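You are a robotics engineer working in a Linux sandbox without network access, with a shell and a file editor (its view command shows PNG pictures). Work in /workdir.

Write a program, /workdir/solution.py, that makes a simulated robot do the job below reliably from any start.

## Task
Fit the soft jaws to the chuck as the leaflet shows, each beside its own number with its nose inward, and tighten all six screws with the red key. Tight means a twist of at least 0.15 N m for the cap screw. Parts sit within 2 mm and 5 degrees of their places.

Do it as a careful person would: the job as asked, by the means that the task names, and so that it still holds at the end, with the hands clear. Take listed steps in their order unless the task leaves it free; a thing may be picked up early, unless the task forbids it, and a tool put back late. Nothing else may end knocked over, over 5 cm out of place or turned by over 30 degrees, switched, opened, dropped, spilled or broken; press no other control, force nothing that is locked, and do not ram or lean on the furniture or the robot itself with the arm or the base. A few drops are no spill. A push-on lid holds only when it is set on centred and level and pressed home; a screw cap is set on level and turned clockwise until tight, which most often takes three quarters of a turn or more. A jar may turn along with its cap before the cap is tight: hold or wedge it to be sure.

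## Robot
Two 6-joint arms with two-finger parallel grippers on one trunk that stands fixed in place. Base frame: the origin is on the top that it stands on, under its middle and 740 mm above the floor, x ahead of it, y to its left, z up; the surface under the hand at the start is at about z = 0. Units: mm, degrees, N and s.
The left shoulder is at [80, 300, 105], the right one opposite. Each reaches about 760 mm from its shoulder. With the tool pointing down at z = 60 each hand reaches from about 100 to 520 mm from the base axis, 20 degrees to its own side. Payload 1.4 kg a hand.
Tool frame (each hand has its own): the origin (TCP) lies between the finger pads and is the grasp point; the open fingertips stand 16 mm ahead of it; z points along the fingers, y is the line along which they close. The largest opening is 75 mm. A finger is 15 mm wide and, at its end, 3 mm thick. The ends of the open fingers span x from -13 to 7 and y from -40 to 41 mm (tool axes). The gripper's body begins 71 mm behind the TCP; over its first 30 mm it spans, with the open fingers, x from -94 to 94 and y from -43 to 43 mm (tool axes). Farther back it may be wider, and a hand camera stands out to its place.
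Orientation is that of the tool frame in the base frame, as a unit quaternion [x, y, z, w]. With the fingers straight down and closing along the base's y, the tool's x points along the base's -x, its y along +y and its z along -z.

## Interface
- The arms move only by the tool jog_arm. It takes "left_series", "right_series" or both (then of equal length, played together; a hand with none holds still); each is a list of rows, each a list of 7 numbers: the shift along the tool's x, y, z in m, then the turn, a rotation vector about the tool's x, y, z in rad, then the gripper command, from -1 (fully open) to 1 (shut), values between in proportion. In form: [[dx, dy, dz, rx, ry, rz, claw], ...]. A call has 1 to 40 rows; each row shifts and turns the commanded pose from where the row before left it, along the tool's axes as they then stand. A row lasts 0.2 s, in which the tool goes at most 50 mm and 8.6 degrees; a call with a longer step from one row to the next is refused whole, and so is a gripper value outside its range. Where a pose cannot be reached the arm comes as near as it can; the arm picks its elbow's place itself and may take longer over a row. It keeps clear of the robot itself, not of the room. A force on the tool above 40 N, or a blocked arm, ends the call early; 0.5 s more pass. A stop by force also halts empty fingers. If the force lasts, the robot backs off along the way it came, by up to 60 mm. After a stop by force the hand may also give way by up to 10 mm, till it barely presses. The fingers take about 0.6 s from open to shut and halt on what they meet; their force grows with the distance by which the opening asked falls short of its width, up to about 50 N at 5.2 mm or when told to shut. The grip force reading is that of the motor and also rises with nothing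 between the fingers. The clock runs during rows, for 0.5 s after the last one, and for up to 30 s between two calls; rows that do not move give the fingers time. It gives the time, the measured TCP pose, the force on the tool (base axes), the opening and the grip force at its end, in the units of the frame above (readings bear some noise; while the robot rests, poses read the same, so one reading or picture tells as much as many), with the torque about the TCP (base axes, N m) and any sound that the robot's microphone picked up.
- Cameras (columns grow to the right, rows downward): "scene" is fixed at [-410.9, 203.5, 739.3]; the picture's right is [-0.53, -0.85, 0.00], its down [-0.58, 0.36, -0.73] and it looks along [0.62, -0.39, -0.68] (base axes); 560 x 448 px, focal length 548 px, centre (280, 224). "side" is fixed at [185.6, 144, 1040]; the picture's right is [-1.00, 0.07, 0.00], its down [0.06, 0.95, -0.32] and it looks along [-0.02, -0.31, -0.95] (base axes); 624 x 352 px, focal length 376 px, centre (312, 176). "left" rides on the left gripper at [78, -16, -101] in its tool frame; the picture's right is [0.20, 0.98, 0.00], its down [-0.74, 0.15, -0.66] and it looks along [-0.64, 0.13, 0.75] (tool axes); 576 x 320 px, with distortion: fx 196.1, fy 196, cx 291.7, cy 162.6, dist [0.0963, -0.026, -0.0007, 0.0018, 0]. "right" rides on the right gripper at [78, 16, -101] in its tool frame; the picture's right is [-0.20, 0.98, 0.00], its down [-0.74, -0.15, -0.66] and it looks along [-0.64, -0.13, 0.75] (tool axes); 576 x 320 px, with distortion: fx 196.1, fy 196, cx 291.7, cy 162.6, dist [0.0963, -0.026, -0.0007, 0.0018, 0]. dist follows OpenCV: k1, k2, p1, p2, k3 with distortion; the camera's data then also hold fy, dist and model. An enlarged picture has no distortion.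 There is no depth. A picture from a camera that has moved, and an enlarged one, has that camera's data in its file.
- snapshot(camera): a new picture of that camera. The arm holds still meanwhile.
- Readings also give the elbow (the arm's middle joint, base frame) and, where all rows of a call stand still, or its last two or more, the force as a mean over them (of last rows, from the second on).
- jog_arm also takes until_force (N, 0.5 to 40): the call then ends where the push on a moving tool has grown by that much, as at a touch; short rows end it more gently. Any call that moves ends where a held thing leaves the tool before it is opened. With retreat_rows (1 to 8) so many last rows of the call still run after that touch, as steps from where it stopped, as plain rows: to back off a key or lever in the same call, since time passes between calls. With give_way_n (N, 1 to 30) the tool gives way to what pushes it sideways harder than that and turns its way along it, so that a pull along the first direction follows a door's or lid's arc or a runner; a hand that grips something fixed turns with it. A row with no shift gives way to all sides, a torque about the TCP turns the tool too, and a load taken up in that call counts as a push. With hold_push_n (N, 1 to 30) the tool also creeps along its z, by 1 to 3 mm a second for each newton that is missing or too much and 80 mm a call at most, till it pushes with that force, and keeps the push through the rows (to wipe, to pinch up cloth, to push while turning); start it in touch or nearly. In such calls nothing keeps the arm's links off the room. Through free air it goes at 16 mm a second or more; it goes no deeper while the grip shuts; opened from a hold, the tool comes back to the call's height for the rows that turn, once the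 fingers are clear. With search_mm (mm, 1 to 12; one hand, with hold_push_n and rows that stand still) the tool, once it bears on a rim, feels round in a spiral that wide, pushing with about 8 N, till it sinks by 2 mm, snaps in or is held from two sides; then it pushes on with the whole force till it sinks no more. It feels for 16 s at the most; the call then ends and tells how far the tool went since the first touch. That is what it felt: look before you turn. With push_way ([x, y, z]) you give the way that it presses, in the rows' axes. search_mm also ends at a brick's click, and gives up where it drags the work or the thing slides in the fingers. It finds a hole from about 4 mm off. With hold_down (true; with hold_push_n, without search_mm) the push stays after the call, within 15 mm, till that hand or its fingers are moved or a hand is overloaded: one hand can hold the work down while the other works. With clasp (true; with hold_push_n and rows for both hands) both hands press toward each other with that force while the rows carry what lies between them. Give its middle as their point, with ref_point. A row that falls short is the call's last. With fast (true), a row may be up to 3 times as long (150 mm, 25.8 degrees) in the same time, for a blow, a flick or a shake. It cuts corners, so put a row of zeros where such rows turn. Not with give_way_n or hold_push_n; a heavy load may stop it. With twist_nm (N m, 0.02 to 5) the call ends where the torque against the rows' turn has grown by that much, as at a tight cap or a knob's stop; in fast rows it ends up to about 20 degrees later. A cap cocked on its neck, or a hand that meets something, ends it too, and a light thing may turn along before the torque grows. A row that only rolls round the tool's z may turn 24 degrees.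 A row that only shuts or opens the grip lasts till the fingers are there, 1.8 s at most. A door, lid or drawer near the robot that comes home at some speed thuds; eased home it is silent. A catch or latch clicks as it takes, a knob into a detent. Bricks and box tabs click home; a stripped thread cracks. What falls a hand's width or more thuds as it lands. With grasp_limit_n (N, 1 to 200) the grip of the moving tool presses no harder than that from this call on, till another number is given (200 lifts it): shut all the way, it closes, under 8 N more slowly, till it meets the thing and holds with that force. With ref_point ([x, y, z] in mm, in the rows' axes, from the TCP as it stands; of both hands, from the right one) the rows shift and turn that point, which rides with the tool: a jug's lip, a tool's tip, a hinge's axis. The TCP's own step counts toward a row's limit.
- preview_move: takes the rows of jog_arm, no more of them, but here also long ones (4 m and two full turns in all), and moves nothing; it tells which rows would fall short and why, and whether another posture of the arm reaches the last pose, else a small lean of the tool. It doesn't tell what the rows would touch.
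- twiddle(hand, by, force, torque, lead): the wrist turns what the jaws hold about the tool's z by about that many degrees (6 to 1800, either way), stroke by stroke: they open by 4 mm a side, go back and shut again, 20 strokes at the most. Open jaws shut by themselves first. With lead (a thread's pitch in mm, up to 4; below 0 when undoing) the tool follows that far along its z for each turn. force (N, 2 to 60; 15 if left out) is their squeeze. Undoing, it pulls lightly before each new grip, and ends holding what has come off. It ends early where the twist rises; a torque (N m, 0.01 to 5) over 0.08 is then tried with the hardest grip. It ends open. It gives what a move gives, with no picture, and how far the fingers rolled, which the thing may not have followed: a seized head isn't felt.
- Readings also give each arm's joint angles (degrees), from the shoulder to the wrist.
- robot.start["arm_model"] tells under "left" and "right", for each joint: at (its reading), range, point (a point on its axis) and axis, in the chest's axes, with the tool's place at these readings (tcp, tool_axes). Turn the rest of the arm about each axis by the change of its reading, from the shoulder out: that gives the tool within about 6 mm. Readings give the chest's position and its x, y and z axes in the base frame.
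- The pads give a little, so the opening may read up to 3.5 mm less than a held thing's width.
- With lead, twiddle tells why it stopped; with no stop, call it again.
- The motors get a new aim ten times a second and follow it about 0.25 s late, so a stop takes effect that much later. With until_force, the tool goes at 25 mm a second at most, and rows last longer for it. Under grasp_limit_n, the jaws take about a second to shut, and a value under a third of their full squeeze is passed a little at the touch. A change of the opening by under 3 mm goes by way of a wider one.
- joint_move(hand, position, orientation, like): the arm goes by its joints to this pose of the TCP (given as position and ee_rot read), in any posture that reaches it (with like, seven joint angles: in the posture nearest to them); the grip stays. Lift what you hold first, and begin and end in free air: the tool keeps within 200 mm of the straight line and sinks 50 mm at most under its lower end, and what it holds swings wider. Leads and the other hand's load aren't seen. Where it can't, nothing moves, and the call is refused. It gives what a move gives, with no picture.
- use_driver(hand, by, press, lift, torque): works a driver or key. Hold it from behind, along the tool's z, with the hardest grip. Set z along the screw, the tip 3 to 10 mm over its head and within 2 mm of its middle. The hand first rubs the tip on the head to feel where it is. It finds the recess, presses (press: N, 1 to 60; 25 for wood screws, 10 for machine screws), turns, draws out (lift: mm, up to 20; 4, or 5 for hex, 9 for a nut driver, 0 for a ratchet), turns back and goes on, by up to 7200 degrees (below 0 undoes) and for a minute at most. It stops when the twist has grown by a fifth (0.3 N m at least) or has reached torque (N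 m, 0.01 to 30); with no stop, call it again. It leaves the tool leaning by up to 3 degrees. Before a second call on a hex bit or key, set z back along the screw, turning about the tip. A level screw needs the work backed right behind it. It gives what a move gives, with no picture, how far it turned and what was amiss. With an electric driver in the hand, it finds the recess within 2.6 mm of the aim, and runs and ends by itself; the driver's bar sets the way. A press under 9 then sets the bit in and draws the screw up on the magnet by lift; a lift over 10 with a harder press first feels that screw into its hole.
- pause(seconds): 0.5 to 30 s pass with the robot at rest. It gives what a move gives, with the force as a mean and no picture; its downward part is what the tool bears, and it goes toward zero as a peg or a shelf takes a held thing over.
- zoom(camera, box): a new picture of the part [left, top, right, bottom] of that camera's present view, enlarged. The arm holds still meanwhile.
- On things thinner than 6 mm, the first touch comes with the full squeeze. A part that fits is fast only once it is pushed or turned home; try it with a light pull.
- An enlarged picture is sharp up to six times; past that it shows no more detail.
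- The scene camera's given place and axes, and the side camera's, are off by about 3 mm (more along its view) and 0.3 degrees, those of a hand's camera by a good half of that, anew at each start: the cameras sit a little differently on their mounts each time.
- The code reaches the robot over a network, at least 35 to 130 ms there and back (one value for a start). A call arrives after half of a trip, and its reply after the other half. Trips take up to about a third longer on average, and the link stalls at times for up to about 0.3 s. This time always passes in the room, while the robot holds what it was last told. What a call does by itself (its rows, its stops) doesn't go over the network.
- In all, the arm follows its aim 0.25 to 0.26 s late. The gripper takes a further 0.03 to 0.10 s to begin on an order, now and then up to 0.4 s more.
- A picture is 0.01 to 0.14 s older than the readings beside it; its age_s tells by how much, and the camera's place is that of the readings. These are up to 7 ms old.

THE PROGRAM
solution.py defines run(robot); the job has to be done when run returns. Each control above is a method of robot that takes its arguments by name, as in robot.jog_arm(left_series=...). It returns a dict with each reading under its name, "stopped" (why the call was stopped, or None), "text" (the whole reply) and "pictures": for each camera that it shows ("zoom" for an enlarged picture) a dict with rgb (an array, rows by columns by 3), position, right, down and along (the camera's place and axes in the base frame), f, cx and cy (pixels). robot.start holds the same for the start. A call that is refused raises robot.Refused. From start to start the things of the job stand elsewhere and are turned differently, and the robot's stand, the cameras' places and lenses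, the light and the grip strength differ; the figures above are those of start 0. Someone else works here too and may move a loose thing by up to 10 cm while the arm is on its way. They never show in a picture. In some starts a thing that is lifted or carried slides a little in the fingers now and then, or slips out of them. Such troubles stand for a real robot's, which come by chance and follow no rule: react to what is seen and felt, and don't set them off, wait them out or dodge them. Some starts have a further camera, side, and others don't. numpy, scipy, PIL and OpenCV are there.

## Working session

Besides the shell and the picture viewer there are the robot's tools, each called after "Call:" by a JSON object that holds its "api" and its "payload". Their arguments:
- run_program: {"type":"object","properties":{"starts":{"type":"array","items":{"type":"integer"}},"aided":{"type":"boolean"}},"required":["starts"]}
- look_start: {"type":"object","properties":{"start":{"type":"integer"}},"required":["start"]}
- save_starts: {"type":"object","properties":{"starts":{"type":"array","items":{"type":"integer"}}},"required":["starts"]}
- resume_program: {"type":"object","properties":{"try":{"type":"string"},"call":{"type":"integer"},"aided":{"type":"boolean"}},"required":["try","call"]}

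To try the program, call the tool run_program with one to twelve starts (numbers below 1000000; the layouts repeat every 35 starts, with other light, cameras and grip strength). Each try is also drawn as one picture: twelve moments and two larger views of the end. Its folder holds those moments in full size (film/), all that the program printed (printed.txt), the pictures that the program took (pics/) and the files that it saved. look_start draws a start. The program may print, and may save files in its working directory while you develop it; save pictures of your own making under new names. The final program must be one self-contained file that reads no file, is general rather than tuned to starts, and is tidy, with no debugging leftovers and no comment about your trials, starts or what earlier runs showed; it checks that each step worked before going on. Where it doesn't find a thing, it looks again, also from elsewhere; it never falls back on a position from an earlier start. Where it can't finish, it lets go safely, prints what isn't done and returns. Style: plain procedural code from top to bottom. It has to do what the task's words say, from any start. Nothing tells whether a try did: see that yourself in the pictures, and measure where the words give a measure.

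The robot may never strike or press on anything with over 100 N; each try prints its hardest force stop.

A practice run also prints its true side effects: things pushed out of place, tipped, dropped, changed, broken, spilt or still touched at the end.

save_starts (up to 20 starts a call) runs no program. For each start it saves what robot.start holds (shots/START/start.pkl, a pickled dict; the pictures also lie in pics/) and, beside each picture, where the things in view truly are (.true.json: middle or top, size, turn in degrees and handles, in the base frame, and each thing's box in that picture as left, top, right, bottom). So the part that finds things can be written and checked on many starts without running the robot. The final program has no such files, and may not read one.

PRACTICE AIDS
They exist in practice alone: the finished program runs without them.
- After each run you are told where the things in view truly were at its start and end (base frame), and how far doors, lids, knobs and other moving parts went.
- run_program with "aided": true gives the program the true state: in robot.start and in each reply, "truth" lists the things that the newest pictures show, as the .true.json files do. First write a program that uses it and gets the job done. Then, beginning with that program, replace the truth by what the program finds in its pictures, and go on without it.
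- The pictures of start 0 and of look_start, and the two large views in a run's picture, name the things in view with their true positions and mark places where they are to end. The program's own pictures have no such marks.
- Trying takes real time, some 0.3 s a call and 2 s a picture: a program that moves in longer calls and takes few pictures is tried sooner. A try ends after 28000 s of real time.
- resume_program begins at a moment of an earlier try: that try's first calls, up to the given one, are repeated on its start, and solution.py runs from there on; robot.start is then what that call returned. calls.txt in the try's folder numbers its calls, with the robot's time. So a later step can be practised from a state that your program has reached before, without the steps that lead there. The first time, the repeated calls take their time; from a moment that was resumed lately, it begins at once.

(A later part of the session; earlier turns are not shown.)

```bash
cd /workdir/dev; cat m1.py m4.py
```

```text
import cv2
import numpy as np
from functools import partial
from itertools import product
from types import SimpleNamespace as Bag
from scipy.optimize import least_squares
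from scipy.spatial.transform import Rotation

# ---------------------------------------------------------------- geometry

DEG = np.pi / 180
UP = np.array([0., 0., 1.])
DOWNWARD = np.diag([-1., 1., -1.])
def dbg(*a):  # DBG
    print(*a, file=open("dbg.txt", "a"))  # DBG
D6 = np.array([1, 1, 1, DEG, DEG, DEG])  # DBG


def turn(vector):
    return cv2.Rodrigues(np.asarray(vector, float))[0]


def turn_of(R):
    return Rotation.from_matrix(R).as_rotvec()


def spin(axis, angle):
    """Rotation matrices about a coordinate axis (0, 1, 2), for any array of angles in radians."""
    angle = np.asarray(angle, float)
    i, j = (axis + 1) % 3, (axis + 2) % 3
    R = np.zeros(angle.shape + (3, 3))
    R[..., axis, axis] = 1
    R[..., i, i] = R[..., j, j] = np.cos(angle)
    R[..., j, i] = np.sin(angle)
    R[..., i, j] = -R[..., j, i]
    return R


def frame(p=(0, 0, 0), R=np.eye(3)):
    p, R = np.asarray(p, float), np.asarray(R, float)
    T = np.zeros(np.broadcast_shapes(p.shape[:-1], R.shape[:-2]) + (4, 4))
    T[..., :3, :3], T[..., :3, 3], T[..., 3, 3] = R, p, 1
    return T


def inverse(T):
    return np.linalg.inv(T)


def apply(T, points):
    return np.asarray(points, float) @ np.swapaxes(T[..., :3, :3], -1, -2) + (T[..., None, :3, 3] if T.ndim > 2 else T[:3, 3])


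def nudge(v):
    return frame(v[:3], turn(v[3:]))


def between(A, B):
    D = inverse(A) @ B
    return np.r_[D[:3, 3], turn_of(D[:3, :3])]


def shifted(T, by):
    return frame(by) @ T


def flat(x, y, z, yaw):
    return frame((x, y, z), spin(2, yaw * DEG))


def yaw_of(T):
    return np.arctan2(T[1, 0], T[0, 0]) / DEG


def wrap(angle, period=360):
    return (angle + period / 2) % period - period / 2


def unit(v):
    return v / (np.linalg.norm(v, axis=-1, keepdims=True) + 1e-12)


def polar(radius, angle, z=0.):
    return np.stack(np.broadcast_arrays(radius * np.cos(angle * DEG), radius * np.sin(angle * DEG), z), -1)


def facing(yaw, tilt, lean=0.):
    """Tool axes: fingers down, tilted toward the heading (camera below them) and leant sideways."""
    return spin(2, np.asarray(yaw) * DEG) @ spin(1, -np.asarray(tilt) * DEG) @ DOWNWARD @ spin(0, np.asarray(lean) * DEG)


def grid(*axes):
    return [a.ravel().astype(float) for a in np.meshgrid(*axes, indexing="ij")]


# ---------------------------------------------------------------- the arm

LOW = np.array([-140, -86, 24, -86, -80, -116]) * DEG
HIGH = np.array([140, 110, 170, 86.5, 80, 116]) * DEG
SLACK = np.array([.2, .27, .33, .3, .3, .25]) * DEG
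GIVE = np.array([1, 1, 1, 7., 7, 7])


class Trouble(Exception):
    """A step that can't be done as it was begun."""


def read_pose(reading, hand):
    return frame(reading[hand + "_position"], Rotation.from_quat(reading[hand + "_ee_rot"]).as_matrix())


def make_arm(robot, hand):
    """Link lengths and camera mount from the robot's own description."""
    start = robot.start
    model, picture = start["arm_model"][hand], start["pictures"][hand]
    chest = np.array(start["chest position"], float)
    point, axis = np.array(model["point"], float), unit(np.array(model["axis"], float))
    axes = Rotation.from_matrix(np.array(model["tool_axes"]).T).as_matrix()
    wrist = point[5] + axis[5] * ((point[6] - point[5]) @ axis[5])
    upper, fore = point[3] - point[1], point[4] - point[3]
    arm = Bag(robot=robot, hand=hand, base=point[0, :2], height=point[1, 2] + chest[2],
              offset=np.linalg.norm((point[1] - point[0])[:2]), upper=np.linalg.norm(upper), fore=np.linalg.norm(fore),
              crook=model["at"][3] * DEG - np.arctan2(np.cross(upper, fore) @ axis[3], upper @ fore),
              neck=np.linalg.norm(wrist - point[4]), tcp=axes.T @ (np.array(model["tcp"]) - wrist))
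    tool = frame(start[hand + "_position"], axes)
    arm.lens = {k: picture[k] for k in ("f", "cx", "cy", "dist")}
    arm.size = picture["rgb"].shape[1::-1]
    arm.stated_mount = arm.mount = inverse(tool) @ camera_pose(picture)
    arm.bias, arm.sag, arm.lift = np.zeros(6), np.zeros(6), 0.
    arm.claw, arm.held, arm.samples, arm.blocked, arm.floor, arm.daring = -1., None, [], [], 105., 0
    arm.dice = np.random.default_rng(0)
    take_reading(arm, start)
    arm.aim, arm.way = arm.q.copy(), np.zeros(6)
    return arm


def forward(arm, q, links=False):
    q = np.asarray(q, float)
    yaw = spin(2, q[..., 0])

    def link(pitch, length):
        return length * (yaw @ spin(1, pitch))[..., 2]
    pitch = q[..., 1] + q[..., 2] + q[..., 3] - np.pi
    shoulder = np.r_[arm.base, arm.height] + arm.offset * yaw[..., 0]
    elbow = shoulder + link(q[..., 1], arm.upper)
    hinge = elbow + link(q[..., 1] + q[..., 2] - arm.crook, arm.fore)
    wrist = hinge - link(pitch, arm.neck)
    neck = yaw @ spin(1, pitch) @ DOWNWARD
    R = neck @ spin(0, q[..., 4]) @ spin(2, q[..., 5])
    T = frame(wrist + R @ arm.tcp, R)
    return (T, shoulder, elbow, hinge, wrist, neck) if links else T


def backward(arm, T):
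    R = T[..., :3, :3]
    wrist = T[..., :3, 3] - R @ arm.tcp
    dx, dy = wrist[..., 0] - arm.base[0], wrist[..., 1] - arm.base[1]
    yaw = np.arctan2(dy, dx)
    M = spin(2, -yaw) @ R
    pitch = np.arctan2(-M[..., 0, 2], -M[..., 2, 2])
    r = np.hypot(dx, dy) - arm.offset + arm.neck * np.sin(pitch)
    z = wrist[..., 2] - arm.height + arm.neck * np.cos(pitch)
    bend = np.arccos(np.clip((r * r + z * z - arm.upper ** 2 - arm.fore ** 2) / (2 * arm.upper * arm.fore), -1, 1))
    shoulder = np.arctan2(r, z) - np.arctan2(arm.fore * np.sin(bend), arm.upper + arm.fore * np.cos(bend))
    elbow = bend + arm.crook
    return np.stack([yaw, shoulder, elbow, wrap(pitch + np.pi - shoulder - elbow, 2 * np.pi),
                     np.arcsin(np.clip(-M[..., 1, 2], -1, 1)), np.arctan2(M[..., 1, 0], M[..., 1, 1])], -1)


def droop(arm, q):
    """Lever of the hand's weight about each joint, in units of 100 mm."""
    T, shoulder, elbow, hinge, wrist, neck = forward(arm, q, True)
    weight = wrist + 90 * T[..., :3, 2]

    def lever(point, axis):
        return -(np.cross(axis, weight - point))[..., 2] / 100
    zero = np.zeros(np.shape(q)[:-1])
    side = neck[..., 1]
    return np.stack([zero, lever(shoulder, side), lever(elbow, side), lever(hinge, side), lever(wrist, neck[..., 0]), zero], -1)


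def true_pose(arm, q=None):
    q = arm.q if q is None else q
    return shifted(forward(arm, q + arm.bias + arm.sag * droop(arm, q)), arm.lift * UP)


def joints_for(arm, T):
    """The joint readings at which the tool truly stands at T."""
    q = backward(arm, shifted(T, -arm.lift * UP))
    return q - arm.bias - arm.sag * droop(arm, q)


def room(q):
    """Degrees left to the nearest joint limit. The wrist of a stretched arm isn't bent down all the way."""
    return np.minimum(np.minimum(q - LOW, HIGH - q).min(-1), 54 * DEG + .6 * q[..., 2] - q[..., 3]) / DEG


def take_reading(arm, reading):
    arm.reading = reading
    arm.q = backward(arm, read_pose(reading, arm.hand))
    arm.gap = reading[arm.hand + "_finger_gap"]


def lose(arm, thing, why):
    """Forget a thing that isn't where it was, but remember where to begin looking for it."""
    arm.things[:] = [t for t in arm.things if t is not thing]
    arm.hints[thing.kind] = thing.pose[:3, 3]
    raise Trouble("the %s %s" % (thing.kind, why))


def play(arm, aims, **options):
    """Send joint aims as rows of jog_arm. Returns why it stopped, or None."""
    path = [arm.aim]
    for q in aims:
        n = 1
        while True:
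            part = path[-1] + (q - path[-1]) * np.arange(n + 1)[:, None] / n
            T = forward(arm, part)
            D = inverse(T[:-1]) @ T[1:]
            if np.linalg.norm(D[:, :3, 3], axis=1).max() < 45 and np.linalg.norm(turn_of(D[:, :3, :3]), axis=1).max() < 8.3 * DEG:
                break
            n += 1
        path += list(part[1:])
    path = np.array(path)
    T = forward(arm, path)
    D = inverse(T[:-1]) @ T[1:]
    rows = np.c_[D[:, :3, 3] / 1000, turn_of(D[:, :3, :3]), np.full(len(D), arm.claw)].tolist()
    for k in range(0, len(rows), 40):
        reading = arm.robot.jog_arm(**{arm.hand + "_series": rows[k:k + 40]}, **options)
        take_reading(arm, reading)
        stop, dropped = reading["stopped"], arm.held and arm.gap < arm.held.width - 3.5
        if "out of reach" in reading["text"]: dbg("SHORT", [l for l in reading["text"].split("\n") if "out of reach" in l])  # DBG
        if "out of reach" in reading["text"]:
            stop = "out of reach"
        if stop or dropped:
            dbg("STOP", stop, arm.gap, arm.q / DEG)
            arm.aim, arm.way = arm.q.copy(), np.zeros(6)
        if dropped:
            thing, arm.held = arm.held, None
            thing.pose, arm.claw = true_pose(arm) @ arm.grip, -.2
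            play(arm, [arm.aim] * 2)
            lose(arm, thing, "slipped from the fingers")
        if stop:
            if not options or stop == "out of reach":
                arm.blocked.append(path[min(np.argmin(np.abs(path - arm.q).max(1)) + 1, len(path) - 1)])
            return stop
    for step in np.diff(path, axis=0):
        arm.way = np.clip(arm.way + step / SLACK, -1, 1)
    arm.aim = path[-1]
    return None


def camera_pose(picture):
    axes = np.c_[picture["right"], picture["down"], picture["along"]]
    return frame(picture["position"], Rotation.from_matrix(axes).as_matrix())


def lens_pixels(arm, X):
    """Pixels, in the hand camera's plain picture, of points given in its own frame."""
    x = X[..., :2] / np.maximum(X[..., 2:], 1)
    r2 = np.minimum((x * x).sum(-1, keepdims=True), 3.5)
    k = arm.lens["dist"]
    return arm.lens["f"] * x * (1 + k[0] * r2 + k[1] * r2 * r2) + [arm.lens["cx"], arm.lens["cy"]]


def zoom_box(size, pixels, pad):
    size = np.array(size, float)
    low, high = np.clip(pixels.min(0) - pad, 0, size), np.clip(pixels.max(0) + pad, 0, size)
    half = size / 2 * np.clip(((high - low) / size).max(), 1 / 6, 1)
    middle = np.clip((low + high) / 2, half, size - half)
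    return [int(round(v)) for v in np.r_[middle - half, middle + half]]


def look(arm, points=None, pad=8, box=None):
    """An enlarged picture of the hand camera that holds these points of the room."""
    pose = true_pose(arm) @ arm.mount
    if box is None:
        box = zoom_box(arm.size, lens_pixels(arm, apply(inverse(pose), points)), pad)
    picture = arm.robot.zoom(camera=arm.hand, box=box)["pictures"]["zoom"]
    return Bag(rgb=picture["rgb"], f=picture["f"], cx=picture["cx"], cy=picture["cy"], pose=pose, q=arm.q.copy(), gap=arm.gap)
from m3 import *

# ---------------------------------------------------------------- keeping clear


def hand_beads(arm, gap):
    """Balls (x, y, z, radius) that fill the hand, in the tool's frame."""
    beads = []
    for z, back in ((15.5, -6), (11, -12), (6, -18), (0, -25), (-8, -35), (-17, -47), (-27, -60), (-38, -92)):
        r = 1.5 + (15.5 - z) * .16
        beads += [(x, s * (gap / 2 + r), z, r) for s in (-1, 1) for x in np.linspace(back + r, 6.5 - r, 3 + (back < -20) + (back < -50))]
    wide = max(43, gap / 2 + 24) - 15
    beads += [(x, y, -61, 17) for x, y in zip(*grid(np.linspace(-82, -7, 4), np.linspace(-wide, wide, 4)))]
    beads += [(-44, 0, z, 36) for z in (-100, -135, -170)]
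    eye = arm.stated_mount[:3, 3]
    return np.array(beads + [(*(eye + [7, 0, -4]), 24), (45, eye[1], -112, 16), (12, eye[1] / 2, -112, 18)])


def thing_beads(thing, pose):
    beads = []
    for T, half, _ in thing.solids:
        axis, r = np.argmax(half), np.sort(half)[1]
        along = np.linspace(r - half[axis], half[axis] - r, int(half[axis] / max(r, 5)) + 2)
        beads.append(np.c_[apply(pose @ T, along[:, None] * np.eye(3)[axis]), np.full(len(along), r)])
    return np.vstack(beads)


def distance(points, things):
    """From each point to the nearest of these things, up to 100 mm."""
    flat_points = points.reshape(-1, 3)
    nearest = np.full(len(flat_points), 100.)
    for thing in things:
        hull = corners(thing)
        near = np.nonzero(((flat_points > hull.min(0) - 100) & (flat_points < hull.max(0) + 100)).all(1))[0]
        for T, half, radius in thing.solids:
            p = np.abs(apply(inverse(thing.pose @ T), flat_points[near])) - half
            a, b = p[:, 0] + radius, p[:, 1] + radius
            side = np.hypot(np.maximum(a, 0), np.maximum(b, 0)) + np.minimum(np.maximum(a, b), 0) - radius
            d = np.hypot(np.maximum(side, 0), np.maximum(p[:, 2], 0)) + np.minimum(np.maximum(side, p[:, 2]), 0)
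            nearest[near] = np.minimum(nearest[near], d - getattr(thing, "berth", 0))
    return nearest.reshape(points.shape[:-1])


def arm_beads(arm, q):
    """Balls along the links behind it, in the room."""
    T, shoulder, elbow, hinge, wrist, _ = forward(arm, q, True)
    places = [wrist, hinge] + [hinge + (elbow - hinge) * k / 4 for k in range(1, 5)] + [(elbow + shoulder) / 2]
    return np.stack(places, -2), np.array([42, 45, 40, 40, 40, 48, 45])


def arm_as_thing(arm):
    T, shoulder, elbow, hinge, wrist, _ = forward(arm, arm.q + arm.bias, True)
    hand = (T @ frame((0, 0, -90)), np.array([100., 65, 108]), 0.)
    return Bag(kind="arm", pose=np.eye(4), berth=28, solids=[rod(shoulder, elbow, 45), rod(elbow, hinge, 45), rod(hinge, wrist, 45), hand])


def make_mast():
    """The post that leans back between the arms."""
    return Bag(kind="mast", pose=np.eye(4), solids=[solid((-6, 0, 20), (52, 52, 20), 52), rod(np.array([0., 0, 40]), np.array([-200., 0, 470]), 28)])


def body_distance(arm, points):
    """From each point to the room that the robot keeps free round its mast and the feet of its arms."""
    foot, rooms = np.r_[np.abs(arm.base), 0], []
    points = np.where([False, True, False], np.abs(points), points)
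    for a, way, radius in ((foot + (0, -74, 17), (0, 148, 0), 49), (foot, (2, 0, 105), 62), ((-8, 0, 0), (0, 0, 3), 69),
                           ((-6, 0, 31), (-205, 0, 420), 44), ((-108, 0, 241), (-103, 0, 210), 70)):
        along = np.clip((points - a) @ way / np.dot(way, way), 0, 1)
        rooms.append(np.linalg.norm(points - a - along[..., None] * way, axis=-1) - radius)
    return np.min(rooms, 0)


def clearance(arm, q, gap=None, skip=(), load=True, floor=0.):
    """Room in mm between the arm at each of these joint readings and everything known. The robot judges its own body by the readings."""
    q = np.atleast_2d(q)
    beads = hand_beads(arm, arm.gap if gap is None else gap)
    if arm.held and load:
        beads = np.vstack([beads, thing_beads(arm.held, arm.grip)])
    links, radii = arm_beads(arm, q + arm.bias)
    points, radii = np.concatenate([apply(true_pose(arm, q), beads[:, :3]), links], 1), np.r_[beads[:, 3], radii]
    read = np.concatenate([apply(forward(arm, q), beads[:, :3]), arm_beads(arm, q)[0][:, :-1]], 1)
    things = [t for t in arm.things if t is not arm.held and not any(t is s for s in skip)] + [arm_as_thing(arm.other)]
    free = (np.minimum(distance(points, things), points[..., 2] - floor) - radii).min(1)
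    return np.min([free, (body_distance(arm, read) - radii[:-1]).min(1)] + [span(q, blocked) - 4 for blocked in arm.blocked], 0)


def rate(arm, poses, gap=None, skip=(), load=True, floor=0.):
    """For each pose, the degrees to the joints' limits and the room around the arm (-99: out of reach)."""
    q = joints_for(arm, poses)
    spare = np.where(np.linalg.norm((true_pose(arm, q) - poses)[:, :3, 3], axis=1) < 1, room(q), -99)
    free = np.full(len(q), -99.)
    if (spare > 0).any():
        free[spare > 0] = clearance(arm, q[spare > 0], gap, skip, load, floor)
    return spare, free


def span(a, b):
    return np.abs((a - b) * [2.5, 2.5, 2, 1.2, 1, .8]).max(-1) / DEG


def way_is_free(arm, a, b, margin, ends):
    """Near its ends a way need not be roomier than they are."""
    n = int(span(a, b) / 4) + 2
    s = np.linspace(0, 1, n + 1)[1:-1]
    need = np.minimum(margin, np.minimum(ends[0] - 2 + .2 * s * span(a, b), ends[1] - 2 + .2 * (1 - s) * span(a, b)))
    return (clearance(arm, a + s[:, None] * (b - a), floor=arm.floor) >= need).all()


def route(arm, goal, margin=22):
    """Joint aims that lead from here to the goal without touching anything."""
    ends = np.array([arm.q, goal])
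    free = clearance(arm, ends, floor=arm.floor)
    if way_is_free(arm, arm.q, goal, margin, free):
        return [goal]
    rng, T = arm.dice, true_pose(arm, ends)
    raised = np.concatenate([frame(rng.normal(0, 12, (40, 3)) + rng.uniform(15, 130, (40, 1)) * UP) @ t for t in T])
    mixed = ends[0] + rng.uniform(-.1, 1.1, (220, 1)) * (ends[1] - ends[0]) + rng.normal(0, [15, 20, 20, 25, 15, 20], (220, 6)) * DEG
    nodes = np.clip(np.vstack([joints_for(arm, raised), mixed - [0, 15 * DEG, 0, 0, 0, 0]]), LOW + DEG, HIGH - DEG)
    nodes = nodes[clearance(arm, nodes, floor=arm.floor) > margin + 3]
    nodes = nodes[np.argsort(span(nodes, ends[0]) + span(nodes, ends[1]))][:110]
    outward, inward = [], []
    for node in nodes:
        leaves, arrives = (way_is_free(arm, ends[k], node, margin, (free[k], 99)) for k in (0, 1))
        if leaves and arrives:
            return [node, goal]
        for a, b in [(node, b) for b in inward[:6] if leaves] + [(a, node) for a in outward[:6] if arrives]:
            if way_is_free(arm, a, b, margin, (99, 99)):
                return [a, b, goal]
        outward, inward = outward + [node] * int(leaves), inward + [node] * int(arrives)
    if margin > 8:
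        return route(arm, goal, margin / 2)
    raise Trouble("no free way for the " + arm.hand + " arm")


# ---------------------------------------------------------------- moving


def eased(start, aims, pace):
    """The way through these aims in steps of about pace degrees that begin and end gently."""
    path = np.array([start] + list(aims))
    along = np.r_[0, np.cumsum(span(path[1:], path[:-1]) + 1e-6)]
    n = int(along[-1] / pace) + 3
    steps = np.minimum(np.minimum(np.arange(1, n + 1), np.arange(n, 0, -1)) / 2.5, 1)
    at = np.union1d(np.cumsum(steps) / steps.sum() * along[-1] * (1 - 1e-9), along[1:-1])
    return np.stack([np.interp(at, along, path[:, j]) for j in range(6)], 1)


def heed(arm, share):
    """In free air the readings show how far the arm's aim has crept from where it is thought to be."""
    arm.aim = arm.aim + share * (arm.q + arm.way * SLACK - arm.aim)


def travel(arm, T):
    """Go to the pose by a free way. An arm that ends short of it is urged on once."""
    goal = np.clip(joints_for(arm, T), LOW, HIGH)
    for _ in range(4):
        if not play(arm, eased(arm.aim, route(arm, goal), 9 if arm.held else 12)):
            if span(arm.q, goal) < 10:
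                return heed(arm, .7)
            dbg("travel short", (arm.q - goal) / DEG)
            if not play(arm, eased(arm.aim, [goal + np.clip(goal - arm.q, -8 * DEG, 8 * DEG)], 6)) and span(arm.q, goal) < 8:
                return heed(arm, 1)
            arm.blocked.append(goal)
            break
    raise Trouble("the " + arm.hand + " arm is blocked")


def line(arm, A, B, step):
    """Joint readings along the straight way from A to B, about step mm or degrees apart."""
    v = between(A, B)
    n = int(np.ceil(max(np.linalg.norm(v[:3]), np.linalg.norm(v[3:]) / DEG, 1e-3) / step))
    return joints_for(arm, np.array([A @ nudge(v * k / n) for k in range(1, n + 1)]))


def levers(arm, q, point):
    """How a point of the tool moves (mm) and turns (rad) per radian of each joint."""
    T, moved = true_pose(arm, q), true_pose(arm, q + 1e-5 * np.eye(6))
    return np.c_[apply(moved, np.array([point], float))[:, 0] - apply(T, point), turn_of(moved[:, :3, :3] @ T[:3, :3].T)].T / 1e-5


def pressing(arm, q, point):
    """The change of aim, a millimetre deep, that pushes this point of the tool straight down."""
    rise = levers(arm, q, point)[2]
    return -rise * GIVE / (rise ** 2 @ GIVE)


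def with_lead(arm, path):
    """Aims that run ahead of the path by as much as the joints' friction holds them back."""
    aims, way, last = [], arm.way, arm.aim - arm.way * SLACK
    for q in path:
        way, last = np.clip(way + (q - last) / (.5 * SLACK), -1, 1), q
        aims.append(np.clip(q + way * SLACK, LOW - DEG, HIGH + DEG))
    return aims, way


def aimed_pose(arm):
    return true_pose(arm, arm.aim - arm.way * SLACK)


def follow(arm, path, **options):
    aims, way = with_lead(arm, path)
    stop = play(arm, aims, **options)
    arm.way = 0 * way if stop else way
    return stop


def glide(arm, T, step=8.):
    if follow(arm, line(arm, aimed_pose(arm), T, step)):
        raise Trouble("the " + arm.hand + " hand is held up")


def withdraw(arm):
    """Raise the hand out of the reach of what lies on the table."""
    T = true_pose(arm)
    path = line(arm, T, shifted(T, np.clip(130 - T[2, 3], 0, 50) * UP), 8)
    if room(path[0]) > -1:
        follow(arm, path[room(path) > -1])


def settle(arm, T, point=(0, 0, 0), within=.8, tries=5):
    """Shake the joints free of their friction until this point of the tool rests where T puts it."""
    goal = joints_for(arm, T)
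    for k in range(tries):
        play(arm, [goal + a * SLACK for a in (1.8, -1.6, 1.3, -1.1, .9, -.7, 0)])
        arm.way = np.zeros(6)
        miss = apply(true_pose(arm), point) - apply(T, point)
        if np.linalg.norm(miss * [1, 1, .4]) < within:
            break
        heed(arm, .7 if k == 0 else .4)
    return miss


def set_gap(arm, gap, **options):
    arm.claw = float(np.clip(1 - gap / 37.5, -1, 1))
    return play(arm, [arm.aim] * 2, **options)
```

```bash
cd /workdir/runs; for s in 51 61; do echo "=== $s"; grep -v "^ *survey\|^look\|^vantage" 065_start$s/dbg.txt | head -70 | cut -c1-170; done
```

```text
=== 51
leaflet [607.61  42.7 ] -60.93454830676769
cal 0.92 220 [ 0.3  -1.77  0.69] [ 56.01 -14.97 121.08  54.71  46.88  79.23]
cal 0.99 213 [-0.58 -0.02 -0.43] [40.9   9.37 86.57 82.68 29.78 92.97]
cal 0.92 173 [-0.68  0.22 -1.32] [  9.61 -16.88 117.64  55.37  -8.    79.01]
cal 0.86 197 [-0.8   0.12 -0.47] [  9.3  -33.74 135.76  31.75 -25.98  -6.82]
cal 0.98 195 [ 0.2   1.02 -0.07] [ 26.07 -20.11 118.13  59.49 -16.31 -95.22]
cal 0.96 192 [-1.01  1.47 -0.63] [  3.71  -1.19 102.92  60.94 -35.58 -19.71]
cal 0.92 183 [-0.25 -0.53 -0.14] [  6.76  19.46  77.41  82.78 -16.52  45.92]
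cal 0.98 194 [-0.1  -0.16  0.46] [ 50.6   -0.94 103.    62.75  19.15 -33.76]
cal 0.97 215 [-1.59 -0.39 -0.81] [   4.41    6.14   94.55   83.18  -41.52 -104.82]
calibrated 14 [ 0.    0.04 -0.14 -0.47  0.79 -5.42] [-0.    0.03  0.03  0.1  -0.06 -0.  ] [-1.12  1.38 -1.82  0.03  0.14  0.12] [ 353.23 -150.2    55.5 ] 44.7358714160498
leaflet [608.39  41.33] -61.03604406936561
      jaw fits 0 [(0.19, 26), (0.1, 12), (0.11, 14)] [ 806.84 -333.43   -0.37] [-0.04  0.04  1.  ] -89
      jaw fits 0 [(0.87, 107), (0.11, 14), (0.63, 82), (0.19, 23), (0.39, 24), (0.41, 24), (0.18, 20)] [164.14 -66.26   0.81] [ 0.01 -0.02  1.  ] -68
jaw! 0 [163.95 -64.83   0.  ] [ 0. -0.  1.]
      jaw fits 1 [(0.14, 17), (0.1, 15), (0.2, 27)] [ 486.48 -253.77   -9.12] [-0.04 -0.04  1.  ] 45
      jaw fits 1 [(0.16, 20), (0.0, 0), (0.13, 19)] [ 560.31 -317.74   -3.3 ] [ 0.   -0.06  1.  ] 123
      jaw fits 1 [(0.19, 26), (0.05, 7), (0.13, 19)] [ 698.24 -389.27   -4.64] [-0.04  0.03  1.  ] -130
      jaw fits 2 [(0.25, 32), (0.22, 28), (0.19, 25)] [ 762.54 -355.21   -5.76] [-0.01 -0.04  1.  ] -85
      jaw fits 2 [(0.18, 27), (0.14, 17), (0.15, 21)] [ 764.39 -381.12    4.97] [0.   0.01 1.  ] -56
      jaw fits 2 [(0.14, 16), (0.07, 10), (0.13, 17)] [ 530.58 -271.11   -3.21] [-0.03 -0.    1.  ] 23
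key? [ 680.53 -397.9   110.  ] 0.46 0.29 37 [ 664.   -371.89   10.55] -26
key? [ 632.99 -351.79  110.  ] 0.81 0.89 117 [ 657.92 -374.89    7.78] -46
block? [ 501.42 -313.57   20.  ] 14528 0.91 0.94 90 [ 505.57 -310.33   -2.15] 135
screw? [ 550.23 -263.33   20.  ] score 0.73 share 1.00 n 34 dark 0.20 tilt 0 sunk 0 [ 541.63 -266.55   16.59] 
screw? [ 462.25 -241.45   20.  ] score 0.87 share 0.96 n 52 dark 0.37 tilt 0 sunk 0 [ 455.56 -246.64   16.77] 
screw? [ 231.79 -160.37   20.  ] score 0.48 share 0.28 n 15 dark 1.03 tilt 0 sunk 0 [ 235.9  -173.66   17.82] any
screw? [ 231.79 -160.37   20.  ] score 0.54 share 0.36 n 20 dark 1.06 tilt 85 sunk 0 [ 229.1  -160.93    5.06] any
screw? [ 231.79 -160.37   20.  ] score 0.54 share 0.36 n 21 dark 1.07 tilt 85 sunk 0 [ 231.43 -165.7    10.95] any
screw? [ 351.75 -280.19   20.  ] score 0.51 share 0.29 n 12 dark 1.31 tilt 1 sunk 0 [ 350.55 -291.06   23.76] 
screw? [ 351.75 -280.19   20.  ] score 0.66 share 0.36 n 15 dark 1.29 tilt 1 sunk 0 [ 351.71 -286.86   17.57] any
screw? [ 351.75 -280.19   20.  ] score 0.52 share 0.42 n 26 dark 1.89 tilt 83 sunk 0 [ 362.81 -275.63    5.52] any
screw? [ 351.75 -280.19   20.  ] score 0.51 share 0.50 n 31 dark 1.89 tilt 82 sunk 0 [ 362.01 -277.47   12.03] any
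screw? [ 296.47 -318.04   20.  ] score 0.81 share 0.88 n 30 dark 0.81 tilt 1 sunk 0 [ 294.29 -313.41   18.67] 
screw? [ 454.56 -295.89   20.  ] score 0.44 share 0.28 n 16 dark 1.01 tilt 81 sunk 0 [ 437.4  -300.39   25.99] any
screw? [ 471.91 -162.41   20.  ] score 0.53 share 0.30 n 17 dark 1.02 tilt 0 sunk 0 [ 463.97 -180.     23.62] 
screw? [ 471.91 -162.41   20.  ] score 0.51 share 0.30 n 17 dark 1.07 tilt 0 sunk 0 [ 461.74 -179.06   23.56] any
screw? [ 471.91 -162.41   20.  ] score 0.57 share 0.36 n 20 dark 1.05 tilt 86 sunk 0 [ 477.69 -163.07    4.98] any
screw? [ 471.91 -162.41   20.  ] score 0.57 share 0.36 n 20 dark 1.05 tilt 84 sunk 0 [ 474.01 -167.74   11.22] any
screw? [ 489.27 -261.93   20.  ] score 0.46 share 0.36 n 13 dark 1.21 tilt 1 sunk 14 [ 478.32 -247.06   23.23] any
screw? [ 489.27 -261.93   20.  ] score 0.49 share 0.27 n 16 dark 1.08 tilt 85 sunk 0 [ 497.39 -248.08   25.02] any
screw? [ 489.27 -261.93   20.  ] score 0.46 share 0.24 n 16 dark 1.04 tilt 83 sunk 0 [ 478.93 -251.7    25.63] any
screw? [ 456.81 -441.63   20.  ] score 0.88 share 0.98 n 57 dark 0.40 tilt 1 sunk 0 [ 447.22 -434.78   16.72] 
screw? [ 520.67 -493.67   20.  ] score 0.88 share 1.00 n 58 dark 0.48 tilt 1 sunk 0 [ 510.47 -486.38   16.66] 
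screw? [ 343.16 -273.84   20.  ] score 0.48 share 0.29 n 15 dark 1.34 tilt 0 sunk 0 [ 352.89 -277.22   17.78] any
screw? [ 343.16 -273.84   20.  ] score 0.50 share 0.35 n 21 dark 1.07 tilt 83 sunk 0 [ 340.94 -274.79    5.76] any
screw? [ 343.16 -273.84   20.  ] score 0.49 share 0.33 n 20 dark 1.08 tilt 85 sunk 0 [ 337.37 -273.63   11.23] any
screw? [343.33 -35.91  20.  ] score 0.42 share 0.27 n 13 dark 1.04 tilt 83 sunk 0 [342.66 -30.17   5.26] any
screw? [314.1   -4.47  20.  ] score 0.52 share 0.12 n 7 dark 0.77 tilt 0 sunk 0 [310.15 -14.69  17.33] 
screw? [314.1   -4.47  20.  ] score 0.65 share 0.29 n 16 dark 1.50 tilt 0 sunk 0 [307.     0.58  17.54] any
screw? [314.1   -4.47  20.  ] score 0.52 share 0.38 n 21 dark 0.63 tilt 87 sunk 0 [319.68   5.46   4.63] any
screw? [314.1   -4.47  20.  ] score 0.47 share 0.21 n 10 dark 1.18 tilt 85 sunk 0 [302.51 -13.     5.03] any
screw? [298.3   10.84  20.  ] score 0.62 share 0.46 n 26 dark 1.43 tilt 1 sunk 0 [305.95  25.9   17.31] any
screw? [298.3   10.84  20.  ] score 0.59 share 0.27 n 16 dark 1.02 tilt 82 sunk 0 [305.5   23.18   6.35] any
screw? [298.3   10.84  20.  ] score 0.58 share 0.38 n 21 dark 1.03 tilt 83 sunk 0 [305.71  24.32   5.61] any
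screw? [ 440.77 -423.95   20.  ] score 0.83 share 1.00 n 56 dark 0.44 tilt 1 sunk 0 [ 447.08 -435.47   17.77] 
screw? [ 488.17 -260.81   20.  ] score 0.46 share 0.30 n 17 dark 1.02 tilt 82 sunk 0 [ 478.68 -250.05   25.91] any
screw? [ 488.17 -260.81   20.  ] score 0.43 share 0.24 n 16 dark 1.03 tilt 83 sunk 0 [ 483.49 -248.42   25.27] any
screw? [ 499.55 -473.83   20.  ] score 0.88 share 0.98 n 57 dark 0.59 tilt 1 sunk 0 [ 510.59 -487.7    17.4 ] 
screw? [ 515.99 -359.69   20.  ] score 0.48 share 0.28 n 11 dark 1.03 tilt 0 sunk 14 [ 512.94 -358.     23.34] any
screw? [ 515.99 -359.69   20.  ] score 0.47 share 0.30 n 18 dark 1.20 tilt 84 sunk 0 [ 520.28 -373.23   25.38] any
screw? [ 519.35 -292.14   20.  ] score 0.44 share 0.20 n 13 dark 1.01 tilt 84 sunk 0 [ 521.53 -279.58   25.59] any
screw? [ 519.35 -292.14   20.  ] score 0.44 share 0.22 n 13 dark 1.01 tilt 87 sunk 0 [ 526.23 -281.14   24.64] any
screw? [ 254.47 -384.92   20.  ] score 0.87 share 0.98 n 55 dark 0.21 tilt 1 sunk 0 [ 250.63 -373.79   17.43] 
      jaw fits 1 [(0.17, 20), (0.09, 14), (0.18, 23)] [ 459.43 -227.15    8.64] [-0.06  0.03  1.  ] -25
      jaw fits 1 [(0.28, 39), (0.13, 20), (0.23, 35)] [312.93  15.72  -2.2 ] [ 0.07 -0.01  1.  ] -106
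      jaw fits 1 [(0.35, 48), (0.16, 24), (0.26, 39)] [311.99  17.2    2.72] [-0.01 -0.02  1.  ] -118
      jaw fits 2 [(0.86, 102), (0.18, 28), (0.53, 68)] [304.55  10.8    1.11] [ 0.01 -0.    1.  ] -124
jaw! 2 [305.43  11.63   0.  ] [ 0. -0.  1.]
      jaw fits 1 [(0.88, 116), (0.16, 21), (0.84, 101), (0.89, 116), (0.85, 102), (0.53, 43), (0.45, 30)] [178.78  95.22   0.12] [ 0.   -0.02  1.  ] -178
=== 61
leaflet [515.39 118.35] -51.18017283389133
cal 0.99 195 [1.35 4.37 1.87] [ 71.68  -3.88 105.4   60.82  20.14 -42.4 ]
cal 0.97 194 [-3.55  3.51 -1.84] [  44.97  -23.74  119.63   59.    -15.92 -105.17]
cal 0.87 207 [1.52 0.66 0.46] [ 26.35 -37.74 136.93  33.62 -26.86 -19.1 ]
cal 0.96 182 [ 0.27  0.71 -1.75] [ 27.42 -21.35 119.74  55.31  -7.83  68.32]
cal 0.93 164 [-3.53  0.93 -3.54] [ 24.76  15.2   82.34  79.32 -15.36  35.84]
cal 0.85 203 [-2.5   1.48 -0.63] [ 13.35   3.95 102.09  75.86 -50.79 -88.97]
cal 0.96 192 [0.32 0.6  1.91] [66.6  22.94 73.98 83.89 24.92  2.14]
cal 0.96 213 [ 2.24 -0.78  2.09] [ 71.27   3.92  97.64  82.75  41.87 108.74]
cal 0.87 207 [ 0.67 -0.91  1.72] [ 70.52 -31.9  132.36  41.26  39.37  47.02]
calibrated 13 [ 0.   -0.15 -0.78  2.29 -0.33  3.58] [ 0.    0.1   0.15  0.39  0.06 -0.  ] [ 3.05 -0.15 -2.45  0.41 -0.01 -0.17] [271.02 -70.73  55.5 ] 45.25991519472355
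leaflet [507.13 133.38] -50.626670128478665
      jaw fits 0 [(0.95, 103), (0.21, 24), (0.88, 91), (0.95, 103), (0.88, 91), (0.52, 36), (0.44, 25)] [122.03  38.07   2.29] [-0.01  0.01  1.  ] -17
jaw! 0 [122.6   39.18   0.  ] [-0.  0.  1.]
      jaw fits 1 [(0.86, 101), (0.12, 18), (0.56, 72)] [196.84 162.84   4.25] [ 0.01 -0.02  1.  ] -123
jaw! 1 [199.31 167.23   0.  ] [ 0. -0.  1.]
      jaw fits 2 [(0.18, 20), (0.09, 8), (0.11, 13)] [ 459.2  -260.04    2.62] [-0.03 -0.03  1.  ] 166
      jaw fits 2 [(0.89, 105), (0.2, 29), (0.59, 77)] [239.09  95.95   3.35] [ 0.01 -0.01  1.  ] -136
jaw! 2 [241.62  98.61   0.  ] [ 0. -0.  1.]
key? [106.87  -8.92 110.  ] 0.4 0.31 16 [98.91  0.69 10.42] 154
key? [236.1  -33.71 110.  ] 0.52 0.22 28 [252.92 -47.71  11.52] 124
key? [178.91 -92.79 110.  ] 0.46 0.28 32 [202.08 -66.62   4.96] 50
block? [ 401.15 -238.81   20.  ] 9456 0.39 0.77 41 [ 422.36 -226.47   -1.7 ] 136
key? [ 549.75 -275.46  110.  ] 0.83 0.95 121 [ 576.01 -293.56    4.15] -45
screw? [ 299.29 -264.25   20.  ] score 0.87 share 0.96 n 52 dark 0.32 tilt 1 sunk 0 [ 292.39 -259.39   17.07] 
screw? [262.68  47.46  20.  ] score 0.47 share 0.21 n 12 dark 0.95 tilt 83 sunk 0 [271.82  46.29   5.73] any
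screw? [262.68  47.46  20.  ] score 0.45 share 0.26 n 14 dark 0.95 tilt 83 sunk 0 [269.62  42.37  11.63] any
screw? [ 392.97 -390.92   20.  ] score 0.88 share 0.95 n 55 dark 0.39 tilt 1 sunk 0 [ 384.25 -381.58   16.7 ] 
screw? [ 263.84 -192.47   20.  ] score 0.45 share 0.27 n 14 dark 1.29 tilt 0 sunk 0 [ 268.01 -195.78   23.68] any
screw? [ 422.2  -181.07   20.  ] score 0.83 share 0.95 n 38 dark 0.36 tilt 0 sunk 14 [ 406.2  -177.85   22.73] 
screw? [ 476.19 -186.96   20.  ] score 0.87 share 1.00 n 43 dark 0.41 tilt 0 sunk 0 [ 467.5  -185.64   16.44] 
screw? [ 564.89 -215.33   20.  ] score 0.88 share 0.83 n 48 dark 0.48 tilt 1 sunk 0 [ 550.49 -212.94   17.2 ] 
screw? [ 564.89 -215.33   20.  ] score 0.75 share 0.85 n 46 dark 0.40 tilt 82 sunk 0 [ 573.94 -217.55    5.47] 
screw? [ 564.89 -215.33   20.  ] score 0.66 share 0.48 n 24 dark 0.29 tilt 84 sunk 0 [ 560.92 -216.23    5.4 ] 
screw? [ 419.74 -245.42   20.  ] score 0.82 share 1.00 n 36 dark 0.29 tilt 0 sunk 14 [ 404.76 -247.68   22.64] 
== step 0 call 61 at 108 s cpu 12 sim 80
jaw merits 0 1.92 1.75
jaw merits 1 1.84 0.83
jaw merits 2 1.92 1.35
      jaw fits 0 [(0.82, 97), (0.37, 46), (0.63, 83)] [119.59  42.32   4.58] [-0.01  0.05  1.  ] -17
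jaw hover 0.82 97 [-3.81  2.1   4.58  2.67  0.41 -0.22]
grasp jaw 26.0 52.6
in hand 0.77 58 [0.52 0.1  0.63 0.52 0.87 0.19] gap 26.0
in hand 0.92 69 [ 0.36  0.06  0.29  0.31 -0.39 -0.05] gap 26.0
chuck 0.99 127 [ 0.71 -0.13  0.36  0.42 -0.26 -0.1 ]
   down [ 0.44 -0.8  -0.49  0.18 -0.45  0.06]
   rubbed [ 0.21 -0.48 -0.66 -0.02 -0.63 -0.09]
      jaw fits 0 [(0.88, 105), (0.88, 105), (0.63, 82), (0.33, 44), (0.3, 39), (0.3, 40), (0.45, 38)] [308.78 -30.65  62.27] [ 0.01 -0.01  1.  ] -135
seated 0.88 0.98 [ 0.39 -0.06 -0.36  0.15 -1.09 -0.58]
== step 1 call 82 at 155 s cpu 13 sim 111
jaw merits 1 1.84 0.83
jaw merits 2 1.92 1.35
      jaw fits 2 [(0.84, 100), (0.84, 100), (0.64, 85)] [239.19  98.92   3.57] [ 0.01 -0.01  1.  ] -136
jaw hover 0.84 100 [ 1.52 -1.92  3.57 -0.29 -0.71 -0.56]
grasp jaw 25.7 53.0
in hand 0.83 60 [-0.21  0.1   0.05 -0.02 -0.5  -0.13] gap 25.7
in hand 0.88 63 [-0.68 -0.08 -0.54  0.18  1.88  0.11] gap 25.7
chuck 0.75 97 [ 0.99 -0.11  0.88  0.63  0.02  0.35]
   down [-0.21  0.22 -0.66 -0.27  0.56  0.05]
   rubbed [-0.93  0.42 -0.76 -0.15  0.38 -0.38]
      jaw fits 2 [(0.92, 109), (0.93, 110), (0.7, 94), (0.28, 34), (0.28, 34), (0.51, 43), (0.3, 37)] [ 286.48 -123.73   61.66] [0.03 0.   1.  ] 105
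seated 0.93 0.74 [ 0.29 -0.14 -0.32 -0.34 -1.2  -0.05]
== step 2 call 105 at 204 s cpu 14 sim 145
jaw merits 1 1.84 0.83
      jaw fits 1 [(0.14, 20), (0.05, 6), (0.05, 8), (0.27, 32), (0.59, 24), (0.38, 24), (0.62, 21)] [180.39  95.45  19.52] [-0.62  0.72  0.3 ] 42
TROUBLE the jaw isn't where it was seen
== step 3 call 109 at 208 s cpu 14 sim 154
      jaw fits 1 [(0.95, 107), (0.16, 26), (0.79, 111), (0.31, 40), (0.31, 40), (0.39, 30), (0.49, 25)] [193.65  95.49   5.42] [ 0.   -0.02  1.  ] -117
jaw! 1 [197.37  98.63   0.  ] [ 0. -0.  1.]
jaw merits 1 1.84 1.34
```

```bash
cd /workdir/runs; for s in 51 61; do echo "=== $s"; n=$(grep -n "TROUBLE a jaw doesn't sit" 065_start$s/dbg.txt | head -1 | cut -d: -f1); sed -n "$((n-22)),$((n+8))p" 065_start$s/dbg.txt | grep -v "screw?" | cut -c1-170; done; echo == 52; grep -n "seated\|rubbed\|   down\|^chuck\|== step\|TROUBLE\|SOUND" 065_start52/dbg.txt | head -70 | cut -c1-140
```

```text
=== 51
      jaw fits 0 [(0.87, 103), (0.87, 103), (0.64, 82), (0.35, 44), (0.27, 35), (0.42, 35), (0.45, 31)] [ 391.78 -112.67   62.2 ] [ 0.01 -0.    1.  ] -136
seated 0.87 1.0 [ 0.67  0.13 -0.15 -0.04 -0.83 -0.12]
== step 2 call 137 at 244 s cpu 26 sim 166
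jaw merits 2 1.92 1.52
      jaw fits 2 [(0.88, 108), (0.89, 109), (0.65, 88)] [304.47  11.12   1.54] [ 0.01 -0.    1.  ] -124
jaw hover 0.89 109 [ 0.95 -0.5   1.54 -0.18 -0.5   0.12]
grasp jaw 25.8 59.7
in hand 0.86 69 [ 0.08 -0.37 -0.11 -0.95 -0.33  0.14] gap 25.8
in hand 0.85 68 [ 0.23  0.07  0.16  0.29 -0.23 -0.17] gap 25.8
chuck 0.75 80 [ 0.2   0.25 -0.24 -0.16  0.26  0.14]
   down [-0.14 -0.13 -0.69 -0.32 -0.4  -0.15]
   rubbed [-0.38 -0.24 -0.5  -0.48 -0.37  0.01]
      jaw fits 2 [(0.87, 107), (0.87, 107), (0.64, 84), (0.35, 46), (0.32, 30), (0.3, 28), (0.36, 40)] [ 366.97 -203.07   62.  ] [0.02 0.01 1.  ] 104
seated 0.87 0.76 [ 0.1  -0.12 -0.53  0.79 -1.41 -0.66]
== step 3 call 159 at 287 s cpu 27 sim 198
      jaw fits 0 [(0.3, 7), (0.0, 0), (0.33, 7)] [ 396.07 -112.32   48.11] [0.03 0.01 1.  ] 44
      jaw fits 0 [(0.22, 28), (0.14, 18), (0.19, 24), (0.39, 50), (0.77, 53), (0.42, 52), (0.38, 48)] [ 408.76 -116.08   69.23] [ 0.01 -1.   -0.01] -143
seated 0.77 0.86 [ -7.31  16.66   7.26 -90.53   5.53  -6.16]
      jaw fits 0 [(0.68, 59), (0.69, 60), (0.38, 40), (0.35, 48), (0.34, 47), (0.56, 49), (0.55, 48)] [ 408.02 -117.25   69.85] [ 0.   -1.   -0.04] -142
seated 0.69 0.99 [ -7.6   16.1    7.51 -92.25   5.53  -5.69]
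      jaw fits 0 [(0.8, 110), (0.3, 41), (0.58, 86), (0.8, 109), (0.58, 87), (0.58, 87), (0.79, 108)] [ 409.75 -119.25   68.47] [ 0.01 -1.   -0.01] -142
seated 0.8 1.0 [ -7.05  16.78   7.02 -90.15   4.48  -5.59]
TROUBLE a jaw doesn't sit
== step 4 call 171 at 301 s cpu 29 sim 210
jaw merits 0 -9.06 -9.06
TROUBLE a jaw is out of reach
== step 5 call 172 at 302 s cpu 29 sim 211
jaw merits 0 -9.06 -9.06
TROUBLE a jaw is out of reach
== step 6 call 173 at 302 s cpu 29 sim 212
jaw merits 0 -9.06 -9.06
=== 61
TROUBLE the jaw isn't where it was seen
== step 3 call 109 at 208 s cpu 14 sim 154
lookout right [ 89.75  78.83 195.  ] -4 spot_jaws 40.8 of 44.5
      jaw fits 1 [(0.95, 107), (0.16, 26), (0.79, 111), (0.31, 40), (0.31, 40), (0.39, 30), (0.49, 25)] [193.65  95.49   5.42] [ 0.   -0.02  1.  ] -117
jaw! 1 [197.37  98.63   0.  ] [ 0. -0.  1.]
jaw merits 1 1.84 1.34
      jaw fits 1 [(0.84, 99), (0.85, 100), (0.65, 85)] [195.54  95.65   3.94] [ 0.01 -0.02  1.  ] -117
jaw hover 0.85 100 [ 3.49 -0.26  3.94 -0.97 -0.43  0.05]
grasp jaw 26.0 52.9
in hand 0.91 70 [-0.19  0.12  0.17 -0.45 -0.22 -0.27] gap 26.0
in hand 0.85 66 [-0.17 -0.01 -0.02 -0.3   0.22 -0.12] gap 26.0
chuck 1.0 104 [ 1.21  0.84  1.59  1.07 -0.37  0.31]
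   down [-0.53  0.07 -0.8  -0.85 -0.56  0.01]
   rubbed [-1.54  0.26 -0.98 -0.97 -0.46  0.14]
      jaw fits 1 [(0.88, 104), (0.87, 103), (0.6, 78), (0.35, 46), (0.35, 46), (0.54, 45), (0.3, 39)] [217.75 -56.04  63.73] [0.   0.01 1.  ] -14
seated 0.88 1.0 [ 0.29 -0.15 -0.4  -0.3  -0.67  0.06]
== step 4 call 133 at 250 s cpu 16 sim 186
      jaw fits 0 [(0.19, 13), (0.22, 14), (0.08, 7), (0.29, 29), (0.42, 28), (0.22, 32), (0.22, 32)] [260.05  22.71   5.36] [-0.43  0.82  0.38] 112
      jaw fits 0 [(0.16, 21), (0.15, 19), (0.12, 20), (0.3, 24), (0.35, 28), (0.19, 26), (0.39, 26)] [274.89  40.11  -1.21] [-0.18 -0.36  0.92] 116
      jaw fits 0 [(0.28, 39), (0.17, 24), (0.25, 37), (0.33, 50), (0.29, 44), (0.58, 39), (0.58, 39)] [410.87 -23.92  59.83] [0.6  0.69 0.41] 12
      jaw fits 0 [(0.2, 26), (0.23, 30), (0.25, 32), (0.72, 55), (0.72, 55), (0.58, 49), (0.33, 50)] [320.69 -43.39  70.55] [-0.   -1.   -0.04] -137
seated 0.72 0.96 [  2.9   16.71   6.19 -91.23   1.93  -1.9 ]
TROUBLE a jaw doesn't sit
== step 5 call 145 at 265 s cpu 18 sim 200
jaw merits 0 -9.07 -9.07
TROUBLE a jaw is out of reach
== step 6 call 146 at 265 s cpu 18 sim 201
jaw merits 0 -9.08 -9.08
TROUBLE a jaw is out of reach
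== step 7 call 147 at 266 s cpu 18 sim 202
jaw merits 0 -9.13 -9.13
== 52
132:== step 0 call 149 at 257 s cpu 53 sim 162
141:chuck 1.0 124 [-0.52 -0.08  0.3   0.15 -0.31 -0.03]
142:   down [-0.46 -0.84  0.83  0.2  -0.21  0.23]
143:   rubbed [ 1.36  0.31 -0.6   0.32 -0.67 -0.2 ]
145:seated 0.84 1.0 [ 0.37  0.35  0.81 -0.09 -0.63  0.22]
146:== step 1 call 170 at 291 s cpu 54 sim 194
154:chuck 0.98 105 [ 0.43 -0.59 -0.07 -0.15  0.39 -0.17]
155:   down [ 0.51 -0.49  1.53 -0.34 -0.39 -0.03]
156:   rubbed [ 0.94 -0.05 -0.27 -0.27 -0.64  0.12]
158:seated 0.86 0.99 [ 0.78  0.15 -0.09 -0.06 -0.44 -0.17]
159:== step 2 call 192 at 337 s cpu 55 sim 227
166:chuck 1.0 119 [-0.02  0.1   0.34  0.08 -0.04 -0.05]
167:   down [-0.07 -0.58 -1.   -0.15 -0.18 -0.13]
168:   rubbed [-0.71  0.88 -0.89  0.04 -0.05  0.23]
170:seated 0.78 1.0 [-0.34  0.33 -0.11 -0.31 -0.07 -0.07]
171:== step 3 call 214 at 377 s cpu 56 sim 258
174:seated 0.92 1.0 [ 0.57 -0.31 -0.24 -0.61 -0.46 -0.1 ]
177:seated 0.89 1.0 [-0.72 -0.5   0.61 -0.07  0.14  0.06]
179:seated 0.88 1.0 [ 0.05  0.45 -0.52  0.34 -0.63  0.1 ]
239:== step 4 call 290 at 487 s cpu 82 sim 352
252:== step 5 call 317 at 518 s cpu 84 sim 389
268:== step 6 call 350 at 553 s cpu 87 sim 434
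285:== step 7 call 386 at 593 s cpu 89 sim 488
299:== step 8 call 417 at 628 s cpu 91 sim 532
318:== step 9 call 451 at 672 s cpu 95 sim 583
342:   reseated 24 [-3.38  0.12  0.25] 33.5
408:== step 10 call 610 at 952 s cpu 105 sim 863
481:== step 11 call 712 at 1194 s cpu 108 sim 1079
504:TROUBLE the key doesn't find a screw's socket
505:== step 12 call 756 at 1279 s cpu 109 sim 1168
528:TROUBLE the key doesn't find a screw's socket
529:== step 13 call 800 at 1360 s cpu 111 sim 1260
599:== step 14 call 896 at 1615 s cpu 113 sim 1463
641:   reseated 12 [-12.57   0.18  -0.28] 37.6
672:== step 15 call 1002 at 1865 s cpu 116 sim 1675
695:TROUBLE the key doesn't find a screw's socket
696:== step 16 call 1046 at 1952 s cpu 118 sim 1764
719:TROUBLE the key doesn't find a screw's socket
720:== step 17 call 1090 at 2051 s cpu 119 sim 1856
725:TROUBLE the key doesn't find its holder
726:== step 18 call 1107 at 2082 s cpu 120 sim 1885
733:TROUBLE the key doesn't find its holder
734:== step 19 call 1135 at 2137 s cpu 121 sim 1933
759:TROUBLE the key doesn't find a screw's socket
760:== step 20 call 1189 at 2246 s cpu 123 sim 2039
783:TROUBLE the key doesn't find a screw's socket
784:== step 21 call 1233 at 2337 s cpu 124 sim 2131
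807:TROUBLE the key doesn't find a screw's socket
808:== step 22 call 1277 at 2423 s cpu 126 sim 2223
831:TROUBLE the key doesn't find a screw's socket
832:== step 23 call 1321 at 2505 s cpu 128 sim 2315
837:TROUBLE the key doesn't find its holder
838:== step 24 call 1340 at 2531 s cpu 128 sim 2347
845:TROUBLE the key doesn't find its holder
846:== step 25 call 1369 at 2569 s cpu 129 sim 2398
871:TROUBLE the key doesn't find a screw's socket
872:== step 26 call 1423 at 2657 s cpu 131 sim 2506
895:TROUBLE the key doesn't find a screw's socket
896:== step 27 call 1467 at 2737 s cpu 133 sim 2597
```

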